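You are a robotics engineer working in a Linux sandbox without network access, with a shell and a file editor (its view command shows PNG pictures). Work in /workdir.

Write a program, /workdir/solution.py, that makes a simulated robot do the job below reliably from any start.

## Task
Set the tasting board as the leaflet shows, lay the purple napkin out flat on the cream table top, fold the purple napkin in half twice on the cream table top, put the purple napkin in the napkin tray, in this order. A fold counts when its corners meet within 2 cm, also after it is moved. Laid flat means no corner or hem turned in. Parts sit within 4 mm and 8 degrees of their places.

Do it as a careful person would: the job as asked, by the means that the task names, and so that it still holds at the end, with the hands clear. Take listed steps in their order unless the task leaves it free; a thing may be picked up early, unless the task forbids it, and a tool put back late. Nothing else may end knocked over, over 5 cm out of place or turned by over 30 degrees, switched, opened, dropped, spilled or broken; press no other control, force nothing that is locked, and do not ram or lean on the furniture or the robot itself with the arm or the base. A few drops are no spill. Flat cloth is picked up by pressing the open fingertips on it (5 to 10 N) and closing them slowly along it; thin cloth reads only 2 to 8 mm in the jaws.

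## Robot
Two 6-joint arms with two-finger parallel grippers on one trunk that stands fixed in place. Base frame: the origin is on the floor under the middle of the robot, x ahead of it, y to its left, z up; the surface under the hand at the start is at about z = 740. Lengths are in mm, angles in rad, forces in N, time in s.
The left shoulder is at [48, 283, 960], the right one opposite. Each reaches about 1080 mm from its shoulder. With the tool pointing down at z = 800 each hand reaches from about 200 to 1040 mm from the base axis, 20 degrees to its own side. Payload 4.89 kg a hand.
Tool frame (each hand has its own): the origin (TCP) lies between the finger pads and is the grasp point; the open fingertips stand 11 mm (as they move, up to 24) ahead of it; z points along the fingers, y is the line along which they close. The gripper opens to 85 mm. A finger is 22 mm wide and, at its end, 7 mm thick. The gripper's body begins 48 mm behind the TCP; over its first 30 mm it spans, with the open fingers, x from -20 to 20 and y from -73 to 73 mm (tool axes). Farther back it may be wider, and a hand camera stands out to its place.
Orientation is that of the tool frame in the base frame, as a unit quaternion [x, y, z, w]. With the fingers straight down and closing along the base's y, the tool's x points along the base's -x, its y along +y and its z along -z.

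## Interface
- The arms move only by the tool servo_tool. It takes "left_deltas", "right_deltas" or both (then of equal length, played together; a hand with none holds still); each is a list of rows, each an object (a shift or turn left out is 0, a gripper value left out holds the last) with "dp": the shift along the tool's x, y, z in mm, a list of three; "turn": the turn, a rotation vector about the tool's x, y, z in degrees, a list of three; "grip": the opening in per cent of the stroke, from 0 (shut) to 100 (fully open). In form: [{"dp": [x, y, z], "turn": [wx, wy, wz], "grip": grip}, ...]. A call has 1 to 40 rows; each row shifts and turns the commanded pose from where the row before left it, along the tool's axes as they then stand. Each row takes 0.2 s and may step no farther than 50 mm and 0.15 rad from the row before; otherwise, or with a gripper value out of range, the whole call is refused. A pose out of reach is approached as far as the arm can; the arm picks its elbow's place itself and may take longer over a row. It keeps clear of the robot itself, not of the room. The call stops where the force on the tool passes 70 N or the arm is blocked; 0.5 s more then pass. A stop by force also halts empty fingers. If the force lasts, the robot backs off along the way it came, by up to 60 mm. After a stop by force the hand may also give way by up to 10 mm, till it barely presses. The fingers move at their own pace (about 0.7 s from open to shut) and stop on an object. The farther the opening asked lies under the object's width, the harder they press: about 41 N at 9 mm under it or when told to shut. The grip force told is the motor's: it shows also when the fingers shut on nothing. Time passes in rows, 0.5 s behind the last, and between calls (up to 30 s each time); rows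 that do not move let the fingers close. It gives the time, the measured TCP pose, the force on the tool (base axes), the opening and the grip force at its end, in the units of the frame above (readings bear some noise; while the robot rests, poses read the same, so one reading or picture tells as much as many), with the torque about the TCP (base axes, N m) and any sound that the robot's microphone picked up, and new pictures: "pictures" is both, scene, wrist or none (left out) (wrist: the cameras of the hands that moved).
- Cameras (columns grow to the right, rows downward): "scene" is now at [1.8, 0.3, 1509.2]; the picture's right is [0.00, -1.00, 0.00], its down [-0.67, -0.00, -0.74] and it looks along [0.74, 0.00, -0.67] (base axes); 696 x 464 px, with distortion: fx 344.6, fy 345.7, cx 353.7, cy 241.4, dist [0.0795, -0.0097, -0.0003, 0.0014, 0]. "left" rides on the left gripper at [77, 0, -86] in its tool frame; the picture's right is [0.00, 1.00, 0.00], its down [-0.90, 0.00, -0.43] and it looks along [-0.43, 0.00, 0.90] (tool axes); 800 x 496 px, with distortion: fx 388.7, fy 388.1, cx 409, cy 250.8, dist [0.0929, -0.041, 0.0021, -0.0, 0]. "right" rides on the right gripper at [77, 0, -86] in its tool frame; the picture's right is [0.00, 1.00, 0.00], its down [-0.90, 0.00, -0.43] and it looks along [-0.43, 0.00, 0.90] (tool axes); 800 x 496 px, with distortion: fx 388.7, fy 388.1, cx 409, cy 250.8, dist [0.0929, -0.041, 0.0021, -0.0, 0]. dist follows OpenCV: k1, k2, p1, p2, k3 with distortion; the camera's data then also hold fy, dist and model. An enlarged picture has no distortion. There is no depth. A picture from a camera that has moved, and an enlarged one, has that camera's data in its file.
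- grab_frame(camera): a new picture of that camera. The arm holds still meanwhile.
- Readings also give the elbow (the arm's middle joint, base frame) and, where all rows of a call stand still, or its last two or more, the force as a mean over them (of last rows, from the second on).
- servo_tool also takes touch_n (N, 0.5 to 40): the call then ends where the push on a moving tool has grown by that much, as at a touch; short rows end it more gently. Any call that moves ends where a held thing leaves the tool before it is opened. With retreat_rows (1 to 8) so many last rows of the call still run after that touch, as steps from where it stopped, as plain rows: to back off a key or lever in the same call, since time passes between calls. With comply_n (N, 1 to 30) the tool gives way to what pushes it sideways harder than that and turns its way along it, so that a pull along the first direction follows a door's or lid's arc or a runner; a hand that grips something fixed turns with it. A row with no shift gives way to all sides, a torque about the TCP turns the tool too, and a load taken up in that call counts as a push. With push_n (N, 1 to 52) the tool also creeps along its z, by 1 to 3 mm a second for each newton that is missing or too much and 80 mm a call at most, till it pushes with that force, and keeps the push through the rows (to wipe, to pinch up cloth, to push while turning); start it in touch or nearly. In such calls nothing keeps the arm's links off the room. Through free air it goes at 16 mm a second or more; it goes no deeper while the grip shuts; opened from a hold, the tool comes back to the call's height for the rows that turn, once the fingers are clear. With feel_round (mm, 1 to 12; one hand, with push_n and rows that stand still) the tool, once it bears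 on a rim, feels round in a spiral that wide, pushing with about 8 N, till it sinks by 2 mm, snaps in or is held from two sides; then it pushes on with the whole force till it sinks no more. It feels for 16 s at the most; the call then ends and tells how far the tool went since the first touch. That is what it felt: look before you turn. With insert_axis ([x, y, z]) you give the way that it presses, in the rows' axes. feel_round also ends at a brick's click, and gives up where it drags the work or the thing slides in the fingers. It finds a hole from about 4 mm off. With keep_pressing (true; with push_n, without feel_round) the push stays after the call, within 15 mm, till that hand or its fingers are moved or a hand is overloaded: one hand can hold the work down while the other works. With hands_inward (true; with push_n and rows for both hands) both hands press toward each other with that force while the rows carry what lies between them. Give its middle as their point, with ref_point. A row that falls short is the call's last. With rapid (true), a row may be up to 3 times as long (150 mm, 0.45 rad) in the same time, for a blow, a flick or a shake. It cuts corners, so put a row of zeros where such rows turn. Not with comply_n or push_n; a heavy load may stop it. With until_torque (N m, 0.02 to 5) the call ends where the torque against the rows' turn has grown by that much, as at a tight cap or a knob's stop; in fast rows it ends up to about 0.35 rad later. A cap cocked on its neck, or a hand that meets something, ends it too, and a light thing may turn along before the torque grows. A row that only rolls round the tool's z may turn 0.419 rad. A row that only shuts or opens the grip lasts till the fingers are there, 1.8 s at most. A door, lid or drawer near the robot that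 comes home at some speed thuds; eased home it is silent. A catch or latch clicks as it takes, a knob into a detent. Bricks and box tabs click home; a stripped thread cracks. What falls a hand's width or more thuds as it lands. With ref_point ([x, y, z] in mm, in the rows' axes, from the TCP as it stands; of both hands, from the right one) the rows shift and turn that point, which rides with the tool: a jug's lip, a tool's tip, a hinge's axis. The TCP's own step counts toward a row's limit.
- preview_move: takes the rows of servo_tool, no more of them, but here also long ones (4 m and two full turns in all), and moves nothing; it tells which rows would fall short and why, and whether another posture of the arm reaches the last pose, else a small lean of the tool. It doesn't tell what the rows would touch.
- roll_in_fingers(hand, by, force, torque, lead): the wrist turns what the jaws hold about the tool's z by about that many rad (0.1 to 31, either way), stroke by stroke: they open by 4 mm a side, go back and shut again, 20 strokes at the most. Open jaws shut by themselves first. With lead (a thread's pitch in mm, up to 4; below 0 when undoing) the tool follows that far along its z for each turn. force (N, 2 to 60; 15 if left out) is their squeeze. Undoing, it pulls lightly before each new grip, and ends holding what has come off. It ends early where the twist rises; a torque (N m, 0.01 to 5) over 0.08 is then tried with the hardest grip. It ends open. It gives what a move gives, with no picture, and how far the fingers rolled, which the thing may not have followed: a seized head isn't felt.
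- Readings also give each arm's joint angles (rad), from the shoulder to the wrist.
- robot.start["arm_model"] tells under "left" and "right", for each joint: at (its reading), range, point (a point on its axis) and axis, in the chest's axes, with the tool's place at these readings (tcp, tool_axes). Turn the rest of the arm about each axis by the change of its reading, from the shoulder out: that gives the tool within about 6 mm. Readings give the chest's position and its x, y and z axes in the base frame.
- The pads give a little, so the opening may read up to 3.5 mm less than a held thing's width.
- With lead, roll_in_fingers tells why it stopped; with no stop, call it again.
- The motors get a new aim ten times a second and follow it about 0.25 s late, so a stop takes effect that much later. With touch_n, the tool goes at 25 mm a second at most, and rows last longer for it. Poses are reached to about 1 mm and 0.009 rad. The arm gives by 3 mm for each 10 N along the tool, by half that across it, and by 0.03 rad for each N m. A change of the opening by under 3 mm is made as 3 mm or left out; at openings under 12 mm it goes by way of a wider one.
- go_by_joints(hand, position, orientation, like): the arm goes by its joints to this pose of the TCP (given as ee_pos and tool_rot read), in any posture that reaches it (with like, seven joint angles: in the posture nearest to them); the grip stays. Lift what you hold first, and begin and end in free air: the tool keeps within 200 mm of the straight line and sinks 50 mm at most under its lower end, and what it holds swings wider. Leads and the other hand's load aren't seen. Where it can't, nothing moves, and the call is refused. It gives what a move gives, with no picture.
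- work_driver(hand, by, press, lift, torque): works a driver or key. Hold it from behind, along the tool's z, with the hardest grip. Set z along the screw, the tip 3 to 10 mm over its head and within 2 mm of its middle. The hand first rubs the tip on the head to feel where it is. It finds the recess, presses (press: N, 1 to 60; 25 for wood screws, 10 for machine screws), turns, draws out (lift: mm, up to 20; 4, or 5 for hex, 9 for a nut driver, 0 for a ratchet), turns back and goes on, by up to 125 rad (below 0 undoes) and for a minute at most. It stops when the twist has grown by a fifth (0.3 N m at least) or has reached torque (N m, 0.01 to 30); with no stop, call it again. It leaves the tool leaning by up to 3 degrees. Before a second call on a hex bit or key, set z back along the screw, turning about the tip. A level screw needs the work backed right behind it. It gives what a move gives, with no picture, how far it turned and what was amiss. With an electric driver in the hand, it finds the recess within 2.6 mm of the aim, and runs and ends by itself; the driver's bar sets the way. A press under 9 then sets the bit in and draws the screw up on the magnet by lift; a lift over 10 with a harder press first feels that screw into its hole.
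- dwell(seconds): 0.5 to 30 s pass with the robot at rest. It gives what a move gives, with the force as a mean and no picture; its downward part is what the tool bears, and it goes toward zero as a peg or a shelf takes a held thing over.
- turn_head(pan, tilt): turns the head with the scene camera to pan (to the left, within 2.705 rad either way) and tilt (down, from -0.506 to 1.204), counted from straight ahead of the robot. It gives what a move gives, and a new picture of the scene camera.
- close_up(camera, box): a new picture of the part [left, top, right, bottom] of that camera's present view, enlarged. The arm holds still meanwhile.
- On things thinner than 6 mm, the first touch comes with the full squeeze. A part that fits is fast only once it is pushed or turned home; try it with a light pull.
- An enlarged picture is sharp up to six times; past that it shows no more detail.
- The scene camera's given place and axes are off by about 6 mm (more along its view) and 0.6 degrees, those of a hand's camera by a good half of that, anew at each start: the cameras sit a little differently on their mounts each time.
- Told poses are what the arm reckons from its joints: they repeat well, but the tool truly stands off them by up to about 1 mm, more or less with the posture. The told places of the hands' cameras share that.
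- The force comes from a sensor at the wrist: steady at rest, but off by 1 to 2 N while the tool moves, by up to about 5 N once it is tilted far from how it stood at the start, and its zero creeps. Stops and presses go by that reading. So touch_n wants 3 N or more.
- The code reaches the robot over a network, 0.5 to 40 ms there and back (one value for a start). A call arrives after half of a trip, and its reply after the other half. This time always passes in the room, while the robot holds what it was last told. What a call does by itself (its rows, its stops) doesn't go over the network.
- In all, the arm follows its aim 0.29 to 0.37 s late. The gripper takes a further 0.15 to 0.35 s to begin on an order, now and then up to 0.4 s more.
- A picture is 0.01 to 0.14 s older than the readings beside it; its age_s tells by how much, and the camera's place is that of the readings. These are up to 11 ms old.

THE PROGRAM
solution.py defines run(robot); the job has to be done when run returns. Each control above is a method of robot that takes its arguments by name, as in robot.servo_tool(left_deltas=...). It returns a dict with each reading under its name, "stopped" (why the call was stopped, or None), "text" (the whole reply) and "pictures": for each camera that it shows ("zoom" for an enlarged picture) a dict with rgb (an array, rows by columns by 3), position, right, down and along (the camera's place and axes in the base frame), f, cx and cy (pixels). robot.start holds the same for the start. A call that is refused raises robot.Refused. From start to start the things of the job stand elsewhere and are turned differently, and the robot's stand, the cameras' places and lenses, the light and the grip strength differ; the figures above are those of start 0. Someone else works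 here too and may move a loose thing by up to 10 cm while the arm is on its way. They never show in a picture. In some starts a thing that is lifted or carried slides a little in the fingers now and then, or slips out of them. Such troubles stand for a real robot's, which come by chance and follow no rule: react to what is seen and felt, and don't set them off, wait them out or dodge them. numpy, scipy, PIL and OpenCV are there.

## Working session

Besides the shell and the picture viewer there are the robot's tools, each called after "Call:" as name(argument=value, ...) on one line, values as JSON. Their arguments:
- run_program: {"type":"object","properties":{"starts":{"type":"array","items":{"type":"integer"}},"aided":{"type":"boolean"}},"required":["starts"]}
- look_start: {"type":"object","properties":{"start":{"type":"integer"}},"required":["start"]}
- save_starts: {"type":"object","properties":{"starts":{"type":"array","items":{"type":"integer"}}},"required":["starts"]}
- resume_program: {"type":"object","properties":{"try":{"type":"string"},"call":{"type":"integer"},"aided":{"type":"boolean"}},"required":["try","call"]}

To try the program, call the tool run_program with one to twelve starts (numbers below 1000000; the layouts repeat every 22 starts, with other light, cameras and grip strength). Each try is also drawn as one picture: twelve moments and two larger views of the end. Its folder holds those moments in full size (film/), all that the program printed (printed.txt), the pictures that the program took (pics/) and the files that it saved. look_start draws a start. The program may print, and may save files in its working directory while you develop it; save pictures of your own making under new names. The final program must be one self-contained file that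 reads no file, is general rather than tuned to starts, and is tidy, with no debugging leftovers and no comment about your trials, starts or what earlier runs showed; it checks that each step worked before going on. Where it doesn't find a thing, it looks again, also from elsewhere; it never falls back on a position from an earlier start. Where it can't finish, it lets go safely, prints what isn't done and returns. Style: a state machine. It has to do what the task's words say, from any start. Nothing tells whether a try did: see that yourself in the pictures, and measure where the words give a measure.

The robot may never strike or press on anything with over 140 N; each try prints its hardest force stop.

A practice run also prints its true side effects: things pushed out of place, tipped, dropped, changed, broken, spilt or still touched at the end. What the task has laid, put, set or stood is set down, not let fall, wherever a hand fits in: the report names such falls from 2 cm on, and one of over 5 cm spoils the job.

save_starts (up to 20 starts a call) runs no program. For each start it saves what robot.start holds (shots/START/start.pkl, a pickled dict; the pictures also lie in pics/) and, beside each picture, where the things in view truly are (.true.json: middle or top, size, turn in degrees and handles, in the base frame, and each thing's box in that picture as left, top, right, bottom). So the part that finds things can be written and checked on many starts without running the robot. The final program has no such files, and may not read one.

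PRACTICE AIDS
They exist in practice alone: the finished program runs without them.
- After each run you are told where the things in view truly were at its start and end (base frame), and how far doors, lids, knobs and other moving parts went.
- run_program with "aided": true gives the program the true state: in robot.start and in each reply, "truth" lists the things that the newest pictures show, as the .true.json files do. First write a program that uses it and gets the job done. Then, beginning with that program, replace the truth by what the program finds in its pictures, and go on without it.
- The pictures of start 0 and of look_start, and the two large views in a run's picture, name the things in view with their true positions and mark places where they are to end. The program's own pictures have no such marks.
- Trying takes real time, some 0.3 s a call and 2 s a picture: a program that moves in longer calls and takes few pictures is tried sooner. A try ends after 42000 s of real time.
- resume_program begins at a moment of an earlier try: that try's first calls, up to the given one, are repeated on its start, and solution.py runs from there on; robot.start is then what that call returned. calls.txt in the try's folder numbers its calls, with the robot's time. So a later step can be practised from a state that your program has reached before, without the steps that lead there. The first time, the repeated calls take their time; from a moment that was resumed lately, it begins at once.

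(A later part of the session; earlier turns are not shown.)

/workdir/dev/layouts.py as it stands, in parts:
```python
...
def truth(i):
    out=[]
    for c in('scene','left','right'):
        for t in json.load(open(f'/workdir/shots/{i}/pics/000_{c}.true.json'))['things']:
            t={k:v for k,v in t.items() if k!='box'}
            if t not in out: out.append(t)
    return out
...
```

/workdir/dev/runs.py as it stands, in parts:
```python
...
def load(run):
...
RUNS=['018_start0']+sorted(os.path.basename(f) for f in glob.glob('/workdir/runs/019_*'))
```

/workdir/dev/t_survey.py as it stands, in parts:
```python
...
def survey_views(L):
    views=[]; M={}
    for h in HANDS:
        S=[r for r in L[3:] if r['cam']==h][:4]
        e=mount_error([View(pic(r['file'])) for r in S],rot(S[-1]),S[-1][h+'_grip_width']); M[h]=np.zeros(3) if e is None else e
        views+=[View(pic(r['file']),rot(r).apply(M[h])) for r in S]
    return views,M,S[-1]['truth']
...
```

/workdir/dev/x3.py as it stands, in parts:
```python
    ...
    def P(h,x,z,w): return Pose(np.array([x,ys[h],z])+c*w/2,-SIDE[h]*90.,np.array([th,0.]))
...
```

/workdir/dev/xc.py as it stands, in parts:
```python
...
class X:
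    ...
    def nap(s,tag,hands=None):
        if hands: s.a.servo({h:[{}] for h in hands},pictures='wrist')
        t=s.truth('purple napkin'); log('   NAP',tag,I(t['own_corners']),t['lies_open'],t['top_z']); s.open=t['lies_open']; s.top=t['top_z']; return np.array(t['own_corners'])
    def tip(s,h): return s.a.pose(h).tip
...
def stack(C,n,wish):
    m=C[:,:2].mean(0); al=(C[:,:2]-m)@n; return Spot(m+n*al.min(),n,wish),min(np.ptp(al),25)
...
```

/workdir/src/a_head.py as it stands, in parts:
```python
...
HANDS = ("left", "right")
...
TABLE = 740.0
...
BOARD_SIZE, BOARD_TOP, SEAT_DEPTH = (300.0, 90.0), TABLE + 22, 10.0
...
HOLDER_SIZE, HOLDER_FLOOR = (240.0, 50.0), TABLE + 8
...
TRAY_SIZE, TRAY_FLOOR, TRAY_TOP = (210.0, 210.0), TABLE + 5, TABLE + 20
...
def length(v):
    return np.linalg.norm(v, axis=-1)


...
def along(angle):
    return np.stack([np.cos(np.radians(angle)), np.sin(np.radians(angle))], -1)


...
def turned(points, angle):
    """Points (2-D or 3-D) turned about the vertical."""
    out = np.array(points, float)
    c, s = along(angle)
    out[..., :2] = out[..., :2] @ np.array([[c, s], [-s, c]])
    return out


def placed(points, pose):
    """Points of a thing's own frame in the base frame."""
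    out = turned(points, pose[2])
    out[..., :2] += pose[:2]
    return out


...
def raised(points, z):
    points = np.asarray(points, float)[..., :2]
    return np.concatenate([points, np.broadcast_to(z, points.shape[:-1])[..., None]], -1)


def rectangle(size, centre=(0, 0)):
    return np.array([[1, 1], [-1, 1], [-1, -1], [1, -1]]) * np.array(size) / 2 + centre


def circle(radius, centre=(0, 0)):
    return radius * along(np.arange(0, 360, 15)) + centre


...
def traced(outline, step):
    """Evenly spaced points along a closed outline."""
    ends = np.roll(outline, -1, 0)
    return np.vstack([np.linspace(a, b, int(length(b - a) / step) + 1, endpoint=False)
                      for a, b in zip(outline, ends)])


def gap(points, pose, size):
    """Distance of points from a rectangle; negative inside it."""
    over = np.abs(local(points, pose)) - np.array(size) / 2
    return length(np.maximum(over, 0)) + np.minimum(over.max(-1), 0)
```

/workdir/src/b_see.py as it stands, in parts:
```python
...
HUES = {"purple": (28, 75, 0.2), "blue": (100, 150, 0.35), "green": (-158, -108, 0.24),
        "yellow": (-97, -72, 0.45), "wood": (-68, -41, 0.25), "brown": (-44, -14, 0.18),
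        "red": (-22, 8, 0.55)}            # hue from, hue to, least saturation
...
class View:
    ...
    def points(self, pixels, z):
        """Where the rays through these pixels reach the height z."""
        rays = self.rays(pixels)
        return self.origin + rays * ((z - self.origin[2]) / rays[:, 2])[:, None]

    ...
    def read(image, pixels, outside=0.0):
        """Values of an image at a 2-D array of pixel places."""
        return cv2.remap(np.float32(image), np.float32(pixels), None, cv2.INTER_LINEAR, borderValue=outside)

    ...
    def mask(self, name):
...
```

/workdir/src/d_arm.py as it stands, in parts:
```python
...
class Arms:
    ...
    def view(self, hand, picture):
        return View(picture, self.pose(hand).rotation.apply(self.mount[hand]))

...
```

```bash
cd /workdir/dev; cat layouts.py | head -12; cat t_survey.py; cat > t_room.py <<'EOF'
from runs import *
import layouts
for i in range(20):
    T=layouts.truth(i); B=[]; P=lambda t:np.array([*t['centre'][:2],t['yaw']])
    for t in T:
        if 'centre' not in t: continue
        n=t['name']
        if n=='tasting cup': B.append((n,P(t),(0,0),24))
        if n=='tasting board': B.append((n,P(t),BOARD_SIZE,0))
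        if n=='sign holder': B.append((n,P(t),HOLDER_SIZE,0)); H=P(t)
        if n=='napkin tray': B.append((n,P(t),TRAY_SIZE,0)); Y=P(t)
        if n=='purple napkin': N=t['centre']
    def best(B,x1):
        o=[(min(gap(placed(traced(rectangle((x1-570,290)),8),np.array([(570+x1)/2,my,0])),p,s).min()-r for n,p,s,r in B),my) for my in range(-200,250,5)]
        return tuple(int(v) for v in max(o))
    print(i,'all',best(B,885),'tray+holder',best([b for b in B if b[0] in('sign holder','napkin tray')],885),'tray',Y.round(),'holder',H.round(),'nap',N[:2])
EOF
python3 t_room.py
```

```text
import json,numpy as np,cv2
def truth(i):
    out=[]
    for c in('scene','left','right'):
        for t in json.load(open(f'/workdir/shots/{i}/pics/000_{c}.true.json'))['things']:
            t={k:v for k,v in t.items() if k!='box'}
            if t not in out: out.append(t)
    return out
def rect(c,s,yaw):
    a=np.radians(yaw); ex=np.array([np.cos(a),np.sin(a)]); ey=np.array([-ex[1],ex[0]])
    return np.array([np.array(c[:2])+ex*u*s[0]/2+ey*v*s[1]/2 for u,v in((1,1),(1,-1),(-1,-1),(-1,1))])
if __name__=='__main__':
from runs import *
exec(open('/workdir/src/e_plan.py').read()); exec(open('/workdir/src/f_job.py').read())
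import runs
LG=[]
def log(*a): LG.append(' '.join('%.2f/%d'%(x.support,x.count) if isinstance(x,Fit) else '%.2f'%x if isinstance(x,(float,np.floating)) else str(x)[:5] for x in a))
runs.log=log
def survey_views(L):
    views=[]; M={}
    for h in HANDS:
        S=[r for r in L[3:] if r['cam']==h][:4]
        e=mount_error([View(pic(r['file'])) for r in S],rot(S[-1]),S[-1][h+'_grip_width']); M[h]=np.zeros(3) if e is None else e
        views+=[View(pic(r['file']),rot(r).apply(M[h])) for r in S]
    return views,M,S[-1]['truth']
if __name__=='__main__':
  for run in RUNS:
    L=load(run); t0=time.process_time(); views,M,T=survey_views(L)
    s=Scene(None); miss=s.take_stock(views)
    tt=[t['top'] for t in T if t['name']=='cream table top']
    print(run,miss,'tab',s.table[:2]-tt[0][:2],'B',errv(T,'tasting board',s.board),'T',errv(T,'napkin tray',s.tray,90),'H',errv(T,'sign holder',s.holder,180),round(time.process_time()-t0,1))
    print('    S',*[errv(T,'name sign',p,180) for p in s.signs.values()],'C',*[errv(T,'tasting cup',p) for p in s.cups.values()],flush=True); print('     ',*LG); LG.clear()
0 all (19, 80) tray+holder (69, 30) tray [ 733.  373. -105.] holder [ 780. -307.  -91.] nap [735.0, 0.0]
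1 all (61, 175) tray+holder (328, 245) tray [ 733.  373. -105.] holder [ 884. -349.  -92.] nap [777.0, 8.0]
2 all (3, 160) tray+holder (42, 120) tray [ 823.  453. -124.] holder [ 890. -192.  -89.] nap [727.0, 98.0]
3 all (187, 245) tray+holder (248, 245) tray [ 823.  453. -124.] holder [ 845. -270.  -86.] nap [746.0, 70.0]
4 all (-1, -35) tray+holder (-1, -35) tray [828. 239. -73.] holder [ 866. -301. -103.] nap [786.0, -32.0]
5 all (58, -20) tray+holder (84, -45) tray [824. 329. -61.] holder [ 880. -396.  -93.] nap [777.0, -42.0]
6 all (6, 245) tray+holder (6, 245) tray [770. 266. -88.] holder [ 812. -263. -102.] nap [777.0, 8.0]
7 all (14, -45) tray+holder (52, -5) tray [836. 340. -52.] holder [ 837. -326.  -71.] nap [723.0, 50.0]
8 all (33, 90) tray+holder (276, 245) tray [836. 340. -52.] holder [ 924. -294.  -61.] nap [777.0, 58.0]
9 all (34, 245) tray+holder (274, 245) tray [836. 340. -52.] holder [ 852. -295.  -91.] nap [739.0, 30.0]
10 all (13, 145) tray+holder (375, -200) tray [781. 441. -99.] holder [ 852. -295.  -91.] nap [740.0, 140.0]Traceback (most recent call last):
  File "/workdir/dev/t_room.py", line 16, in <module>
    print(i,'all',best(B,885),'tray+holder',best([b for b in B if b[0] in('sign holder','napkin tray')],885),'tray',Y.round(),'holder',H.round(),'nap',N[:2])
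                                            ~~~~^^^^^^^^^^^^^^^^^^^^^^^^^^^^^^^^^^^^^^^^^^^^^^^^^^^^^^^^^^^^
  File "/workdir/dev/t_room.py", line 14, in best
    o=[(min(gap(placed(traced(rectangle((x1-570,290)),8),np.array([(570+x1)/2,my,0])),p,s).min()-r for n,p,s,r in B),my) for my in range(-200,250,5)]
        ~~~^^^^^^^^^^^^^^^^^^^^^^^^^^^^^^^^^^^^^^^^^^^^^^^^^^^^^^^^^^^^^^^^^^^^^^^^^^^^^^^^^^^^^^^^^^^^^^^^^^^^^^^^^
ValueError: min() iterable argument is empty
```

```bash
cd /workdir; cat > src/c_look.py <<'EOF'


# ------------------------------------------------------------------ seeing the napkin

Spot = namedtuple("Spot", "edge inward")  # a point of the cloth's edge and the way into the cloth
Sheet = namedtuple("Sheet", "corners lacks bulge")


def cloth_outline(view, around, z=TABLE + 2):
    """The napkin's outline on the level z, anticlockwise in steps of 1 mm; None unless all of it is in view."""
    steps = np.arange(-300.0, 300.0)
    grid = np.stack(np.meshgrid(steps, steps, indexing="ij"), -1) + around[:2]
    pixels = view.pixels(raised(grid, z))
    tint = view.saturation * (along(view.hue) @ along(np.mean(HUES["purple"][:2])))
    purple = view.mask("purple")
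    if purple.sum() < 300:
        return None
    inside = view.read(cv2.dilate(np.uint8(purple), np.ones((5, 5))) * tint, pixels) > 0.4 * np.median(tint[purple])
    inside = cv2.morphologyEx(np.uint8(inside), cv2.MORPH_CLOSE, np.ones((3, 3)))
    contours = cv2.findContours(inside, cv2.RETR_EXTERNAL, cv2.CHAIN_APPROX_NONE)[0]
    cells = max(contours, key=cv2.contourArea, default=np.zeros((1, 1, 2), np.int32))[:, 0]
    if cv2.contourArea(cells) < 5000:
        return None
    outline = grid[cells[:, 1], cells[:, 0]]
    way = np.r_[0, np.cumsum(length(np.diff(outline, axis=0, append=outline[:1])))]
    outline = np.stack([np.interp(np.arange(0, way[-1]), way[:-1], part) for part in outline.T], 1)
    outline = np.mean([np.roll(outline, shift, 0) for shift in (-1, 0, 1)], 0)
    return outline if cv2.contourArea(np.float32(outline), oriented=True) > 0 else outline[::-1]


def straight_part(points):
    """Middle, direction and greatest deviation of the line through points."""
    middle = points.mean(0)
    direction = np.linalg.svd(points - middle, full_matrices=False)[2][0]
    direction *= np.sign(direction @ (points[-1] - points[0]))
    return middle, direction, abs((points - middle) @ turned(direction, 90)).max()


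def crossing(first, second):
    """Where two lines, each a point and a direction, meet."""
    steps = np.linalg.lstsq(np.c_[first[1], -second[1]], second[0] - first[0], rcond=None)[0]
    return first[0] + steps[0] * first[1]


def four_sided(outline):
    """The outline as a Sheet: its corners, anticlockwise, by how much the cloth falls short of each,
    and how far it strays from the straight sides.
    """
    centre, size, yaw = cv2.minAreaRect(np.float32(outline))
    corners = []
    for diagonal in along(yaw + np.arange(45, 360, 90)):
        ring = np.roll(outline, -np.argmax(outline @ diagonal), 0)
        corners.append(crossing(straight_part(ring[-70:-24]), straight_part(ring[24:70])))
    corners = np.array(corners)
    away = length(outline[:, None] - corners)
    sides = length(outline[::3, None] - traced(corners, 3)).min(1)
    return Sheet(corners, away.min(0), sides[away[::3].min(1) > 24].max(initial=0))
EOF
cat > dev/t_cloth.py <<'EOF'
from t_survey import *
exec(open('/workdir/src/c_look.py').read())
def ortho(v,c,half=190,k=1.0,z=742):
    u=np.arange(half,-half,-1/k); P=raised(np.stack(np.meshgrid(c[0]+u,c[1]+u,indexing='ij'),-1),z)
    return np.uint8(np.clip(cv2.remap(v.rgb,np.float32(v.pixels(P)),None,cv2.INTER_LINEAR)[...,::-1]*280,0,255)),(lambda p:tuple(np.int32(np.round((half-(np.array(p[:2])-c[:2]))[::-1]*k)).tolist()))
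def nap(r): return [t for t in r['truth'] if t['name']=='purple napkin'][0]
def heaps():
    for run in RUNS:
        L=load(run); views,M,T=survey_views(L); S=[r for h in HANDS for r in [r for r in L[3:] if r['cam']==h][:4]]
        n=[nap(r) for r in S if any(t['name']=='purple napkin' for t in r['truth'])][0]; c=np.array(n['centre'])
        yield run,min(views,key=lambda v:length(v.origin[:2]-c[:2]+[95,0])),n
def sheet(ims,cols,name='a'):
    ims=ims+[ims[0]*0]*(-len(ims)%cols); cv2.imwrite('/workdir/pics/%s.png'%name,np.vstack([np.hstack(ims[i:i+cols]) for i in range(0,len(ims),cols)]))
if __name__=='__main__':
    ims=[]
    for run,v,n in heaps():
        c=np.array(n['centre']); im,P=ortho(v,c-[15,0,0],155,1.3); o=cloth_outline(v,c)
        for p in o[::4]: cv2.circle(im,P(p),0,(0,255,255),-1)
        for k,q in enumerate(n['own_corners']): cv2.circle(im,P(q),5,(0,255,0),1); cv2.putText(im,'%d:%d'%(k,q[2]-740),P(q),0,.45,(0,120,0),1)
        cv2.putText(im,'%s L%d'%(run[9:],int(run[9:])%22),(3,18),0,.6,(0,0,0),2); ims.append(im)
    sheet(ims,5)
EOF
cd dev; python3 t_cloth.py
```

```text
(no output)
```

View /workdir/pics/a.png

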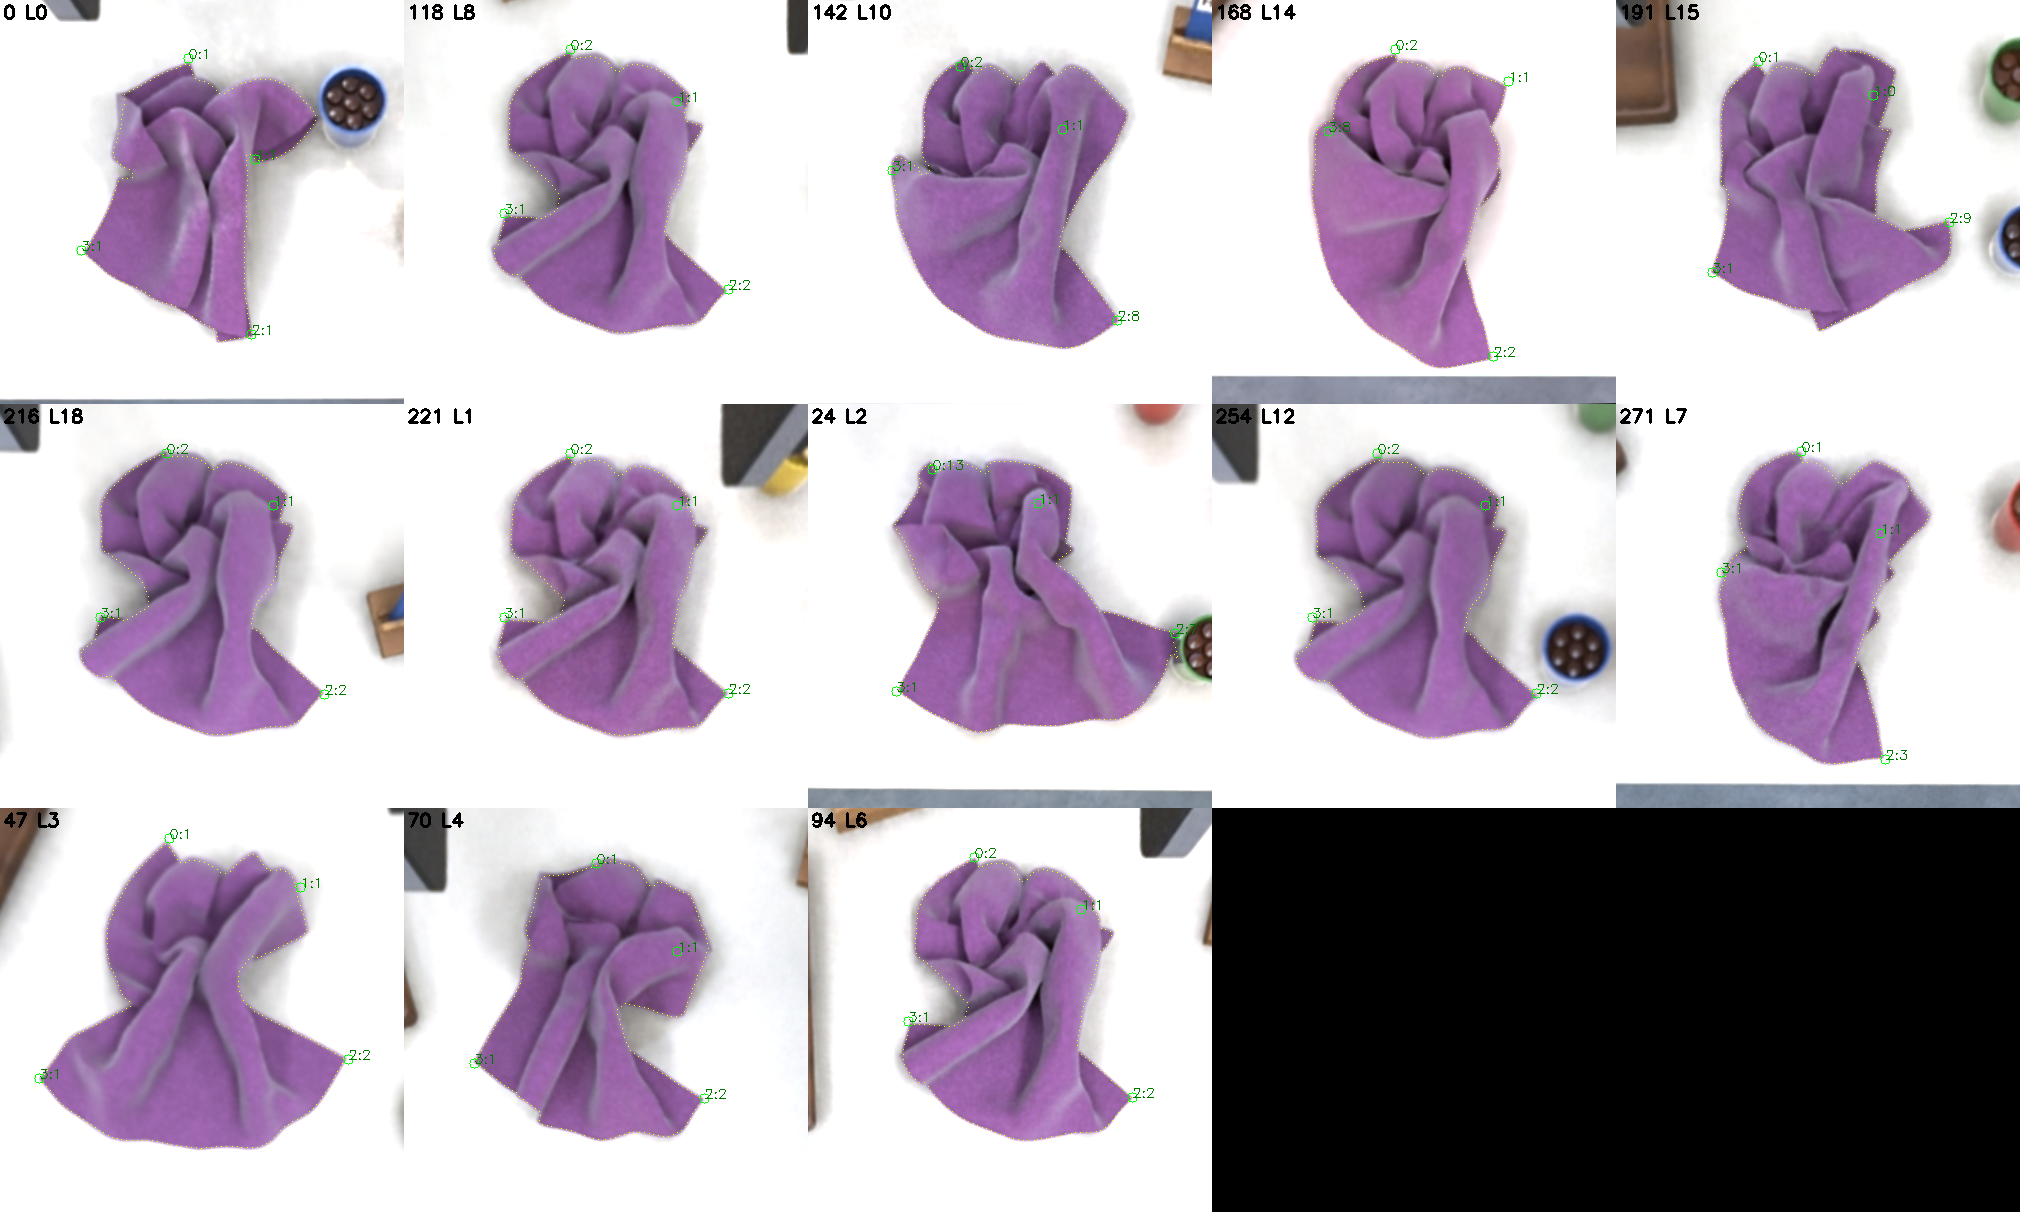

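```bash
cd /workdir; grep -h -B1 "STRETCH" runs/02[01]*/log.txt | grep -o "F\[[^]]*\]\|STRETCH.*\|stopped.*" | paste -sd' ' | sed 's/STRETCH \([0-9.]*\)/S\1\n/g' | head -22; grep -l -i "ridge" dev/cl*.py; grep -h -i "taut\|STRETCH" runs/01[0-7]*/log.txt 2>/dev/null | cut -c1-150 | head -30; grep -n -A14 "def ridge\|def pinch" dev/cl5.py dev/base1.py | cut -c1-220 | head -50
```

```text
F[0.5, -0.7, -0.1] F[0.5, 0.3, -0.1] S280.61
 F[-0.8, -0.5, 0.2] F[0.2, -0.6, -0.4] S279.58
 F[-0.5, -0.2, 0.2] F[-0.1, -0.3, 1.1] S279.13
 F[-0.1, 0.1, 0.2] F[0.1, 0.2, -0.1] S279.8
 F[0.4, 0.1, -0.1] F[-0.7, 0.1, -0.4] S280.05
 F[0.0, -0.3, 0.4] F[-0.5, 0.3, -0.1] S279.57
 F[0.0, -0.7, 0.4] F[0.2, 0.6, 0.6] S278.84
 F[0.0, 0.0, 0.0] F[-0.1, -0.5, 0.5] S278.99
 F[0.6, -0.6, -0.1] F[0.1, 0.0, 0.3] S278.87
 F[0.1, -0.5, -0.5] F[0.2, 0.3, -0.1] S279.95
 F[-0.1, -0.7, -0.3] F[0.5, 0.2, -0.1] S279.89
 F[0.1, -0.1, -0.3] F[-0.5, -0.4, -0.2] S278.9
 F[-0.6, -0.5, 0.3] F[-0.2, 0.4, 0.1] S279.89
 F[0.1, -0.1, 0.1] F[-0.4, 1.0, 0.5] S279.35
 F[0.9, 0.4, -0.4] F[-1.1, 0.4, -0.2] S279.47
 F[0.3, 0.0, 0.1] F[-0.8, 0.2, 0.2] S279.62
 F[-0.9, -0.6, -0.1] F[0.6, 0.7, 0.5] S280.8
 F[0.3, -0.3, 0.0] F[0.0, -0.4, 0.2] S279.87
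 F[0.1, -0.2, -0.2] F[0.0, -0.1, 0.1] S279.92
 F[-0.6, -0.6, 0.1] F[0.0, 0.9, -0.8] S279.51

dev/cl5.py
   NAP stretched ([[920.0, 129.0, 845.0], [827.0, -25.0, 943.0], [831.0, -52.0, 985.0], [848.0, 205.0, 1062.0]], 0.25, 1088.0)
   NAP stretched ([[887.0, 128.0, 837.0], [836.0, -29.0, 938.0], [840.0, -48.0, 982.0], [853.0, 210.0, 1060.0]], 0.21, 1087.0)
   NAP stretched ([[870.0, 153.0, 837.0], [865.0, -115.0, 910.0], [857.0, -55.0, 970.0], [852.0, 201.0, 1061.0]], 0.22, 1079.0)
   NAP stretched ([[913.0, 118.0, 825.0], [826.0, -14.0, 945.0], [850.0, -84.0, 1073.0], [851.0, 183.0, 1060.0]], 0.2, 1087.0)
   NAP stretched ([[881.0, 170.0, 782.0], [856.0, -95.0, 818.0], [848.0, -90.0, 1071.0], [848.0, 189.0, 1061.0]], 0.12, 1074.0)
   NAP stretched ([[923.0, 198.0, 835.0], [847.0, -65.0, 840.0], [851.0, -84.0, 1077.0], [846.0, 192.0, 1057.0]], 0.18, 1078.0)
   NAP stretched ([[936.0, 197.0, 841.0], [862.0, -61.0, 811.0], [849.0, -99.0, 1076.0], [851.0, 186.0, 1048.0]], 0.14, 1076.0)
   NAP stretched ([[911.0, 193.0, 833.0], [851.0, -74.0, 841.0], [850.0, -89.0, 1072.0], [848.0, 193.0, 1056.0]], 0.16, 1080.0)
   NAP stretched ([[871.0, 271.0, 845.0], [842.0, 99.0, 741.0], [839.0, 236.0, 782.0], [852.0, 223.0, 1061.0]], 0.17, 1074.0)
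   NAP stretched ([[911.0, 224.0, 846.0], [883.0, -42.0, 817.0], [854.0, -75.0, 1074.0], [873.0, 206.0, 1038.0]], 0.11, 1076.0)
   NAP stretched ([[941.0, 166.0, 848.0], [876.0, -49.0, 823.0], [854.0, -78.0, 1074.0], [872.0, 205.0, 1038.0]], 0.11, 1077.0)
   NAP stretched ([[922.0, 224.0, 843.0], [847.0, -43.0, 823.0], [847.0, -80.0, 1072.0], [869.0, 203.0, 1037.0]], 0.15, 1075.0)
   NAP stretched ([[883.0, 227.0, 839.0], [869.0, -53.0, 826.0], [849.0, -64.0, 1078.0], [853.0, 207.0, 1055.0]], 0.14, 1079.0)
   NAP stretched ([[942.0, 180.0, 855.0], [867.0, -36.0, 817.0], [855.0, -74.0, 1074.0], [871.0, 207.0, 1038.0]], 0.11, 1080.0)
   NAP stretched ([[893.0, 236.0, 844.0], [856.0, -42.0, 816.0], [850.0, -75.0, 1072.0], [855.0, 201.0, 1037.0]], 0.19, 1079.0)
   NAP stretched ([[871.0, 232.0, 843.0], [870.0, -49.0, 821.0], [842.0, -64.0, 1073.0], [859.0, 205.0, 1036.0]], 0.18, 1078.0)
   NAP stretched ([[874.0, 211.0, 805.0], [824.0, -59.0, 820.0], [859.0, -73.0, 1069.0], [830.0, 207.0, 1066.0]], 0.18, 1083.0)
   NAP stretched ([[869.0, 217.0, 797.0], [857.0, -61.0, 803.0], [860.0, -69.0, 1064.0], [859.0, 208.0, 1065.0]], 0.14, 1078.0)
   NAP stretched ([[876.0, 216.0, 797.0], [862.0, -62.0, 805.0], [859.0, -69.0, 1064.0], [859.0, 207.0, 1070.0]], 0.14, 1079.0)
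   NAP stretched ([[874.0, 214.0, 796.0], [840.0, -62.0, 804.0], [858.0, -70.0, 1067.0], [859.0, 211.0, 1063.0]], 0.09, 1078.0)
   NAP stretched ([[883.0, 213.0, 796.0], [826.0, -58.0, 804.0], [861.0, -69.0, 1065.0], [861.0, 209.0, 1065.0]], 0.11, 1077.0)
   NAP stretched ([[922.0, 191.0, 804.0], [834.0, -70.0, 815.0], [860.0, -71.0, 1066.0], [858.0, 205.0, 1063.0]], 0.13, 1078.0)
   NAP stretched ([[876.0, 198.0, 797.0], [814.0, -65.0, 820.0], [857.0, -65.0, 1070.0], [855.0, 188.0, 1070.0]], 0.1, 1088.0)
   NAP stretched ([[859.0, 218.0, 796.0], [841.0, -62.0, 803.0], [859.0, -68.0, 1068.0], [855.0, 196.0, 1088.0]], 0.17, 1088.0)
STRETCH 280
STRETCH 278
STRETCH 119
STRETCH 279
STRETCH 259
STRETCH 121
dev/cl5.py:11:def pinch(b,spots,a,o,mode,push=12,tl=.7):
dev/cl5.py-12-    """spots: hand -> (edge point, inward normal, preferred yaw)"""
dev/cl5.py-13-    op=a+o; paths={}; rows={}; out={}
dev/cl5.py-14-    for h,(e,n,pref) in spots.items():
dev/cl5.py-15-        yaw=cyaw(h,e,n,pref); R=down(yaw,tl,az(n)); c=e+n*(a-o)/2; out[h]=yaw
dev/cl5.py-16-        paths[h]=[tipat(c,815,R),tipat(c,750,R)]
dev/cl5.py-17-        seq=[op,op*.7,max(op*.4,13),0]; k={'inner':.5,'sym':0}[mode]
dev/cl5.py-18-        rows[h]=[{'grip':op/.85}]*2+[{'dp':(R.inv().apply([*(n*(k*(w0-w1)+.01)),0])*[1,1,0]).tolist(),'grip':w1/.85} for w0,w1 in zip(seq,seq[1:])]+[{'dp':[0.02*(-1)**i,0,0]} for i in range(4)]
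dev/cl5.py-19-    b.go(paths,grip=op)
dev/cl5.py-20-    b.call(rows,push_n=push)
dev/cl5.py-21-    for h in spots:
dev/cl5.py-22-        p,R=b.pose(h); b.cmd[h]=(p+b.cmd[h][1].apply([0,0,.3*push]),b.cmd[h][1])
dev/cl5.py-23-    b.go({h:[(b.cmd[h][0]+[0,0,8],None),(b.cmd[h][0]+[0,0,30],None)] for h in spots},step=10,pictures='wrist'); b.nap('pinched')
dev/cl5.py-24-    return out,{h:b.last[h+'_grip_width']>1.2 for h in spots}
dev/cl5.py-25-def put_back(b,hs):
--
dev/base1.py:63:    def pinch(s,spots,op=34,push=7,n=6,zc=741):
dev/base1.py-64-        """spots: hand -> (xy, yaw)"""
dev/base1.py-65-        paths={}
dev/base1.py-66-        for h,(xy,yaw) in spots.items():
dev/base1.py-67-            R=reach(h,[xy[0],xy[1],830],yaw); a=R.apply([0,0,1]); tip=np.array([xy[0],xy[1],zc])
dev/base1.py-68-            paths[h]=[(tip-24*a+[0,0,75],R),(tip-24*a+[0,0,8],R)]
dev/base1.py-69-        s.go(paths,grip=op)
dev/base1.py-70-        n=s.n; push=s.push
dev/base1.py-71-        s.call({h:[{}]*4+[{'dp':[0.02*(-1)**i,0,0],'grip':op/.85*(1-(i+1)/n)} for i in range(n)]+[{'dp':[0.02*(-1)**i,0,0]} for i in range(4)] for h in spots},push_n=push,pictures='wrist')
dev/base1.py-72-        for h in spots:
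dev/base1.py-73-            p,R=s.pose(h); s.cmd[h]=(p+s.cmd[h][1].apply([0,0,4]),s.cmd[h][1])
dev/base1.py-74-        s.go({h:[(s.cmd[h][0]+[0,0,8],None),(s.cmd[h][0]+[0,0,30],None)] for h in spots},step=8)
dev/base1.py-75-        return {h:s.last[h+'_grip_width']>0.4 for h in spots}
dev/base1.py-76-    def release(s,hands,op=40,up=70):
dev/base1.py-77-        s.call({h:[{'dp':[0,0,-.1],'grip':op/.85*(i+1)/3} for i in range(3)]+[{}] for h in hands})
```

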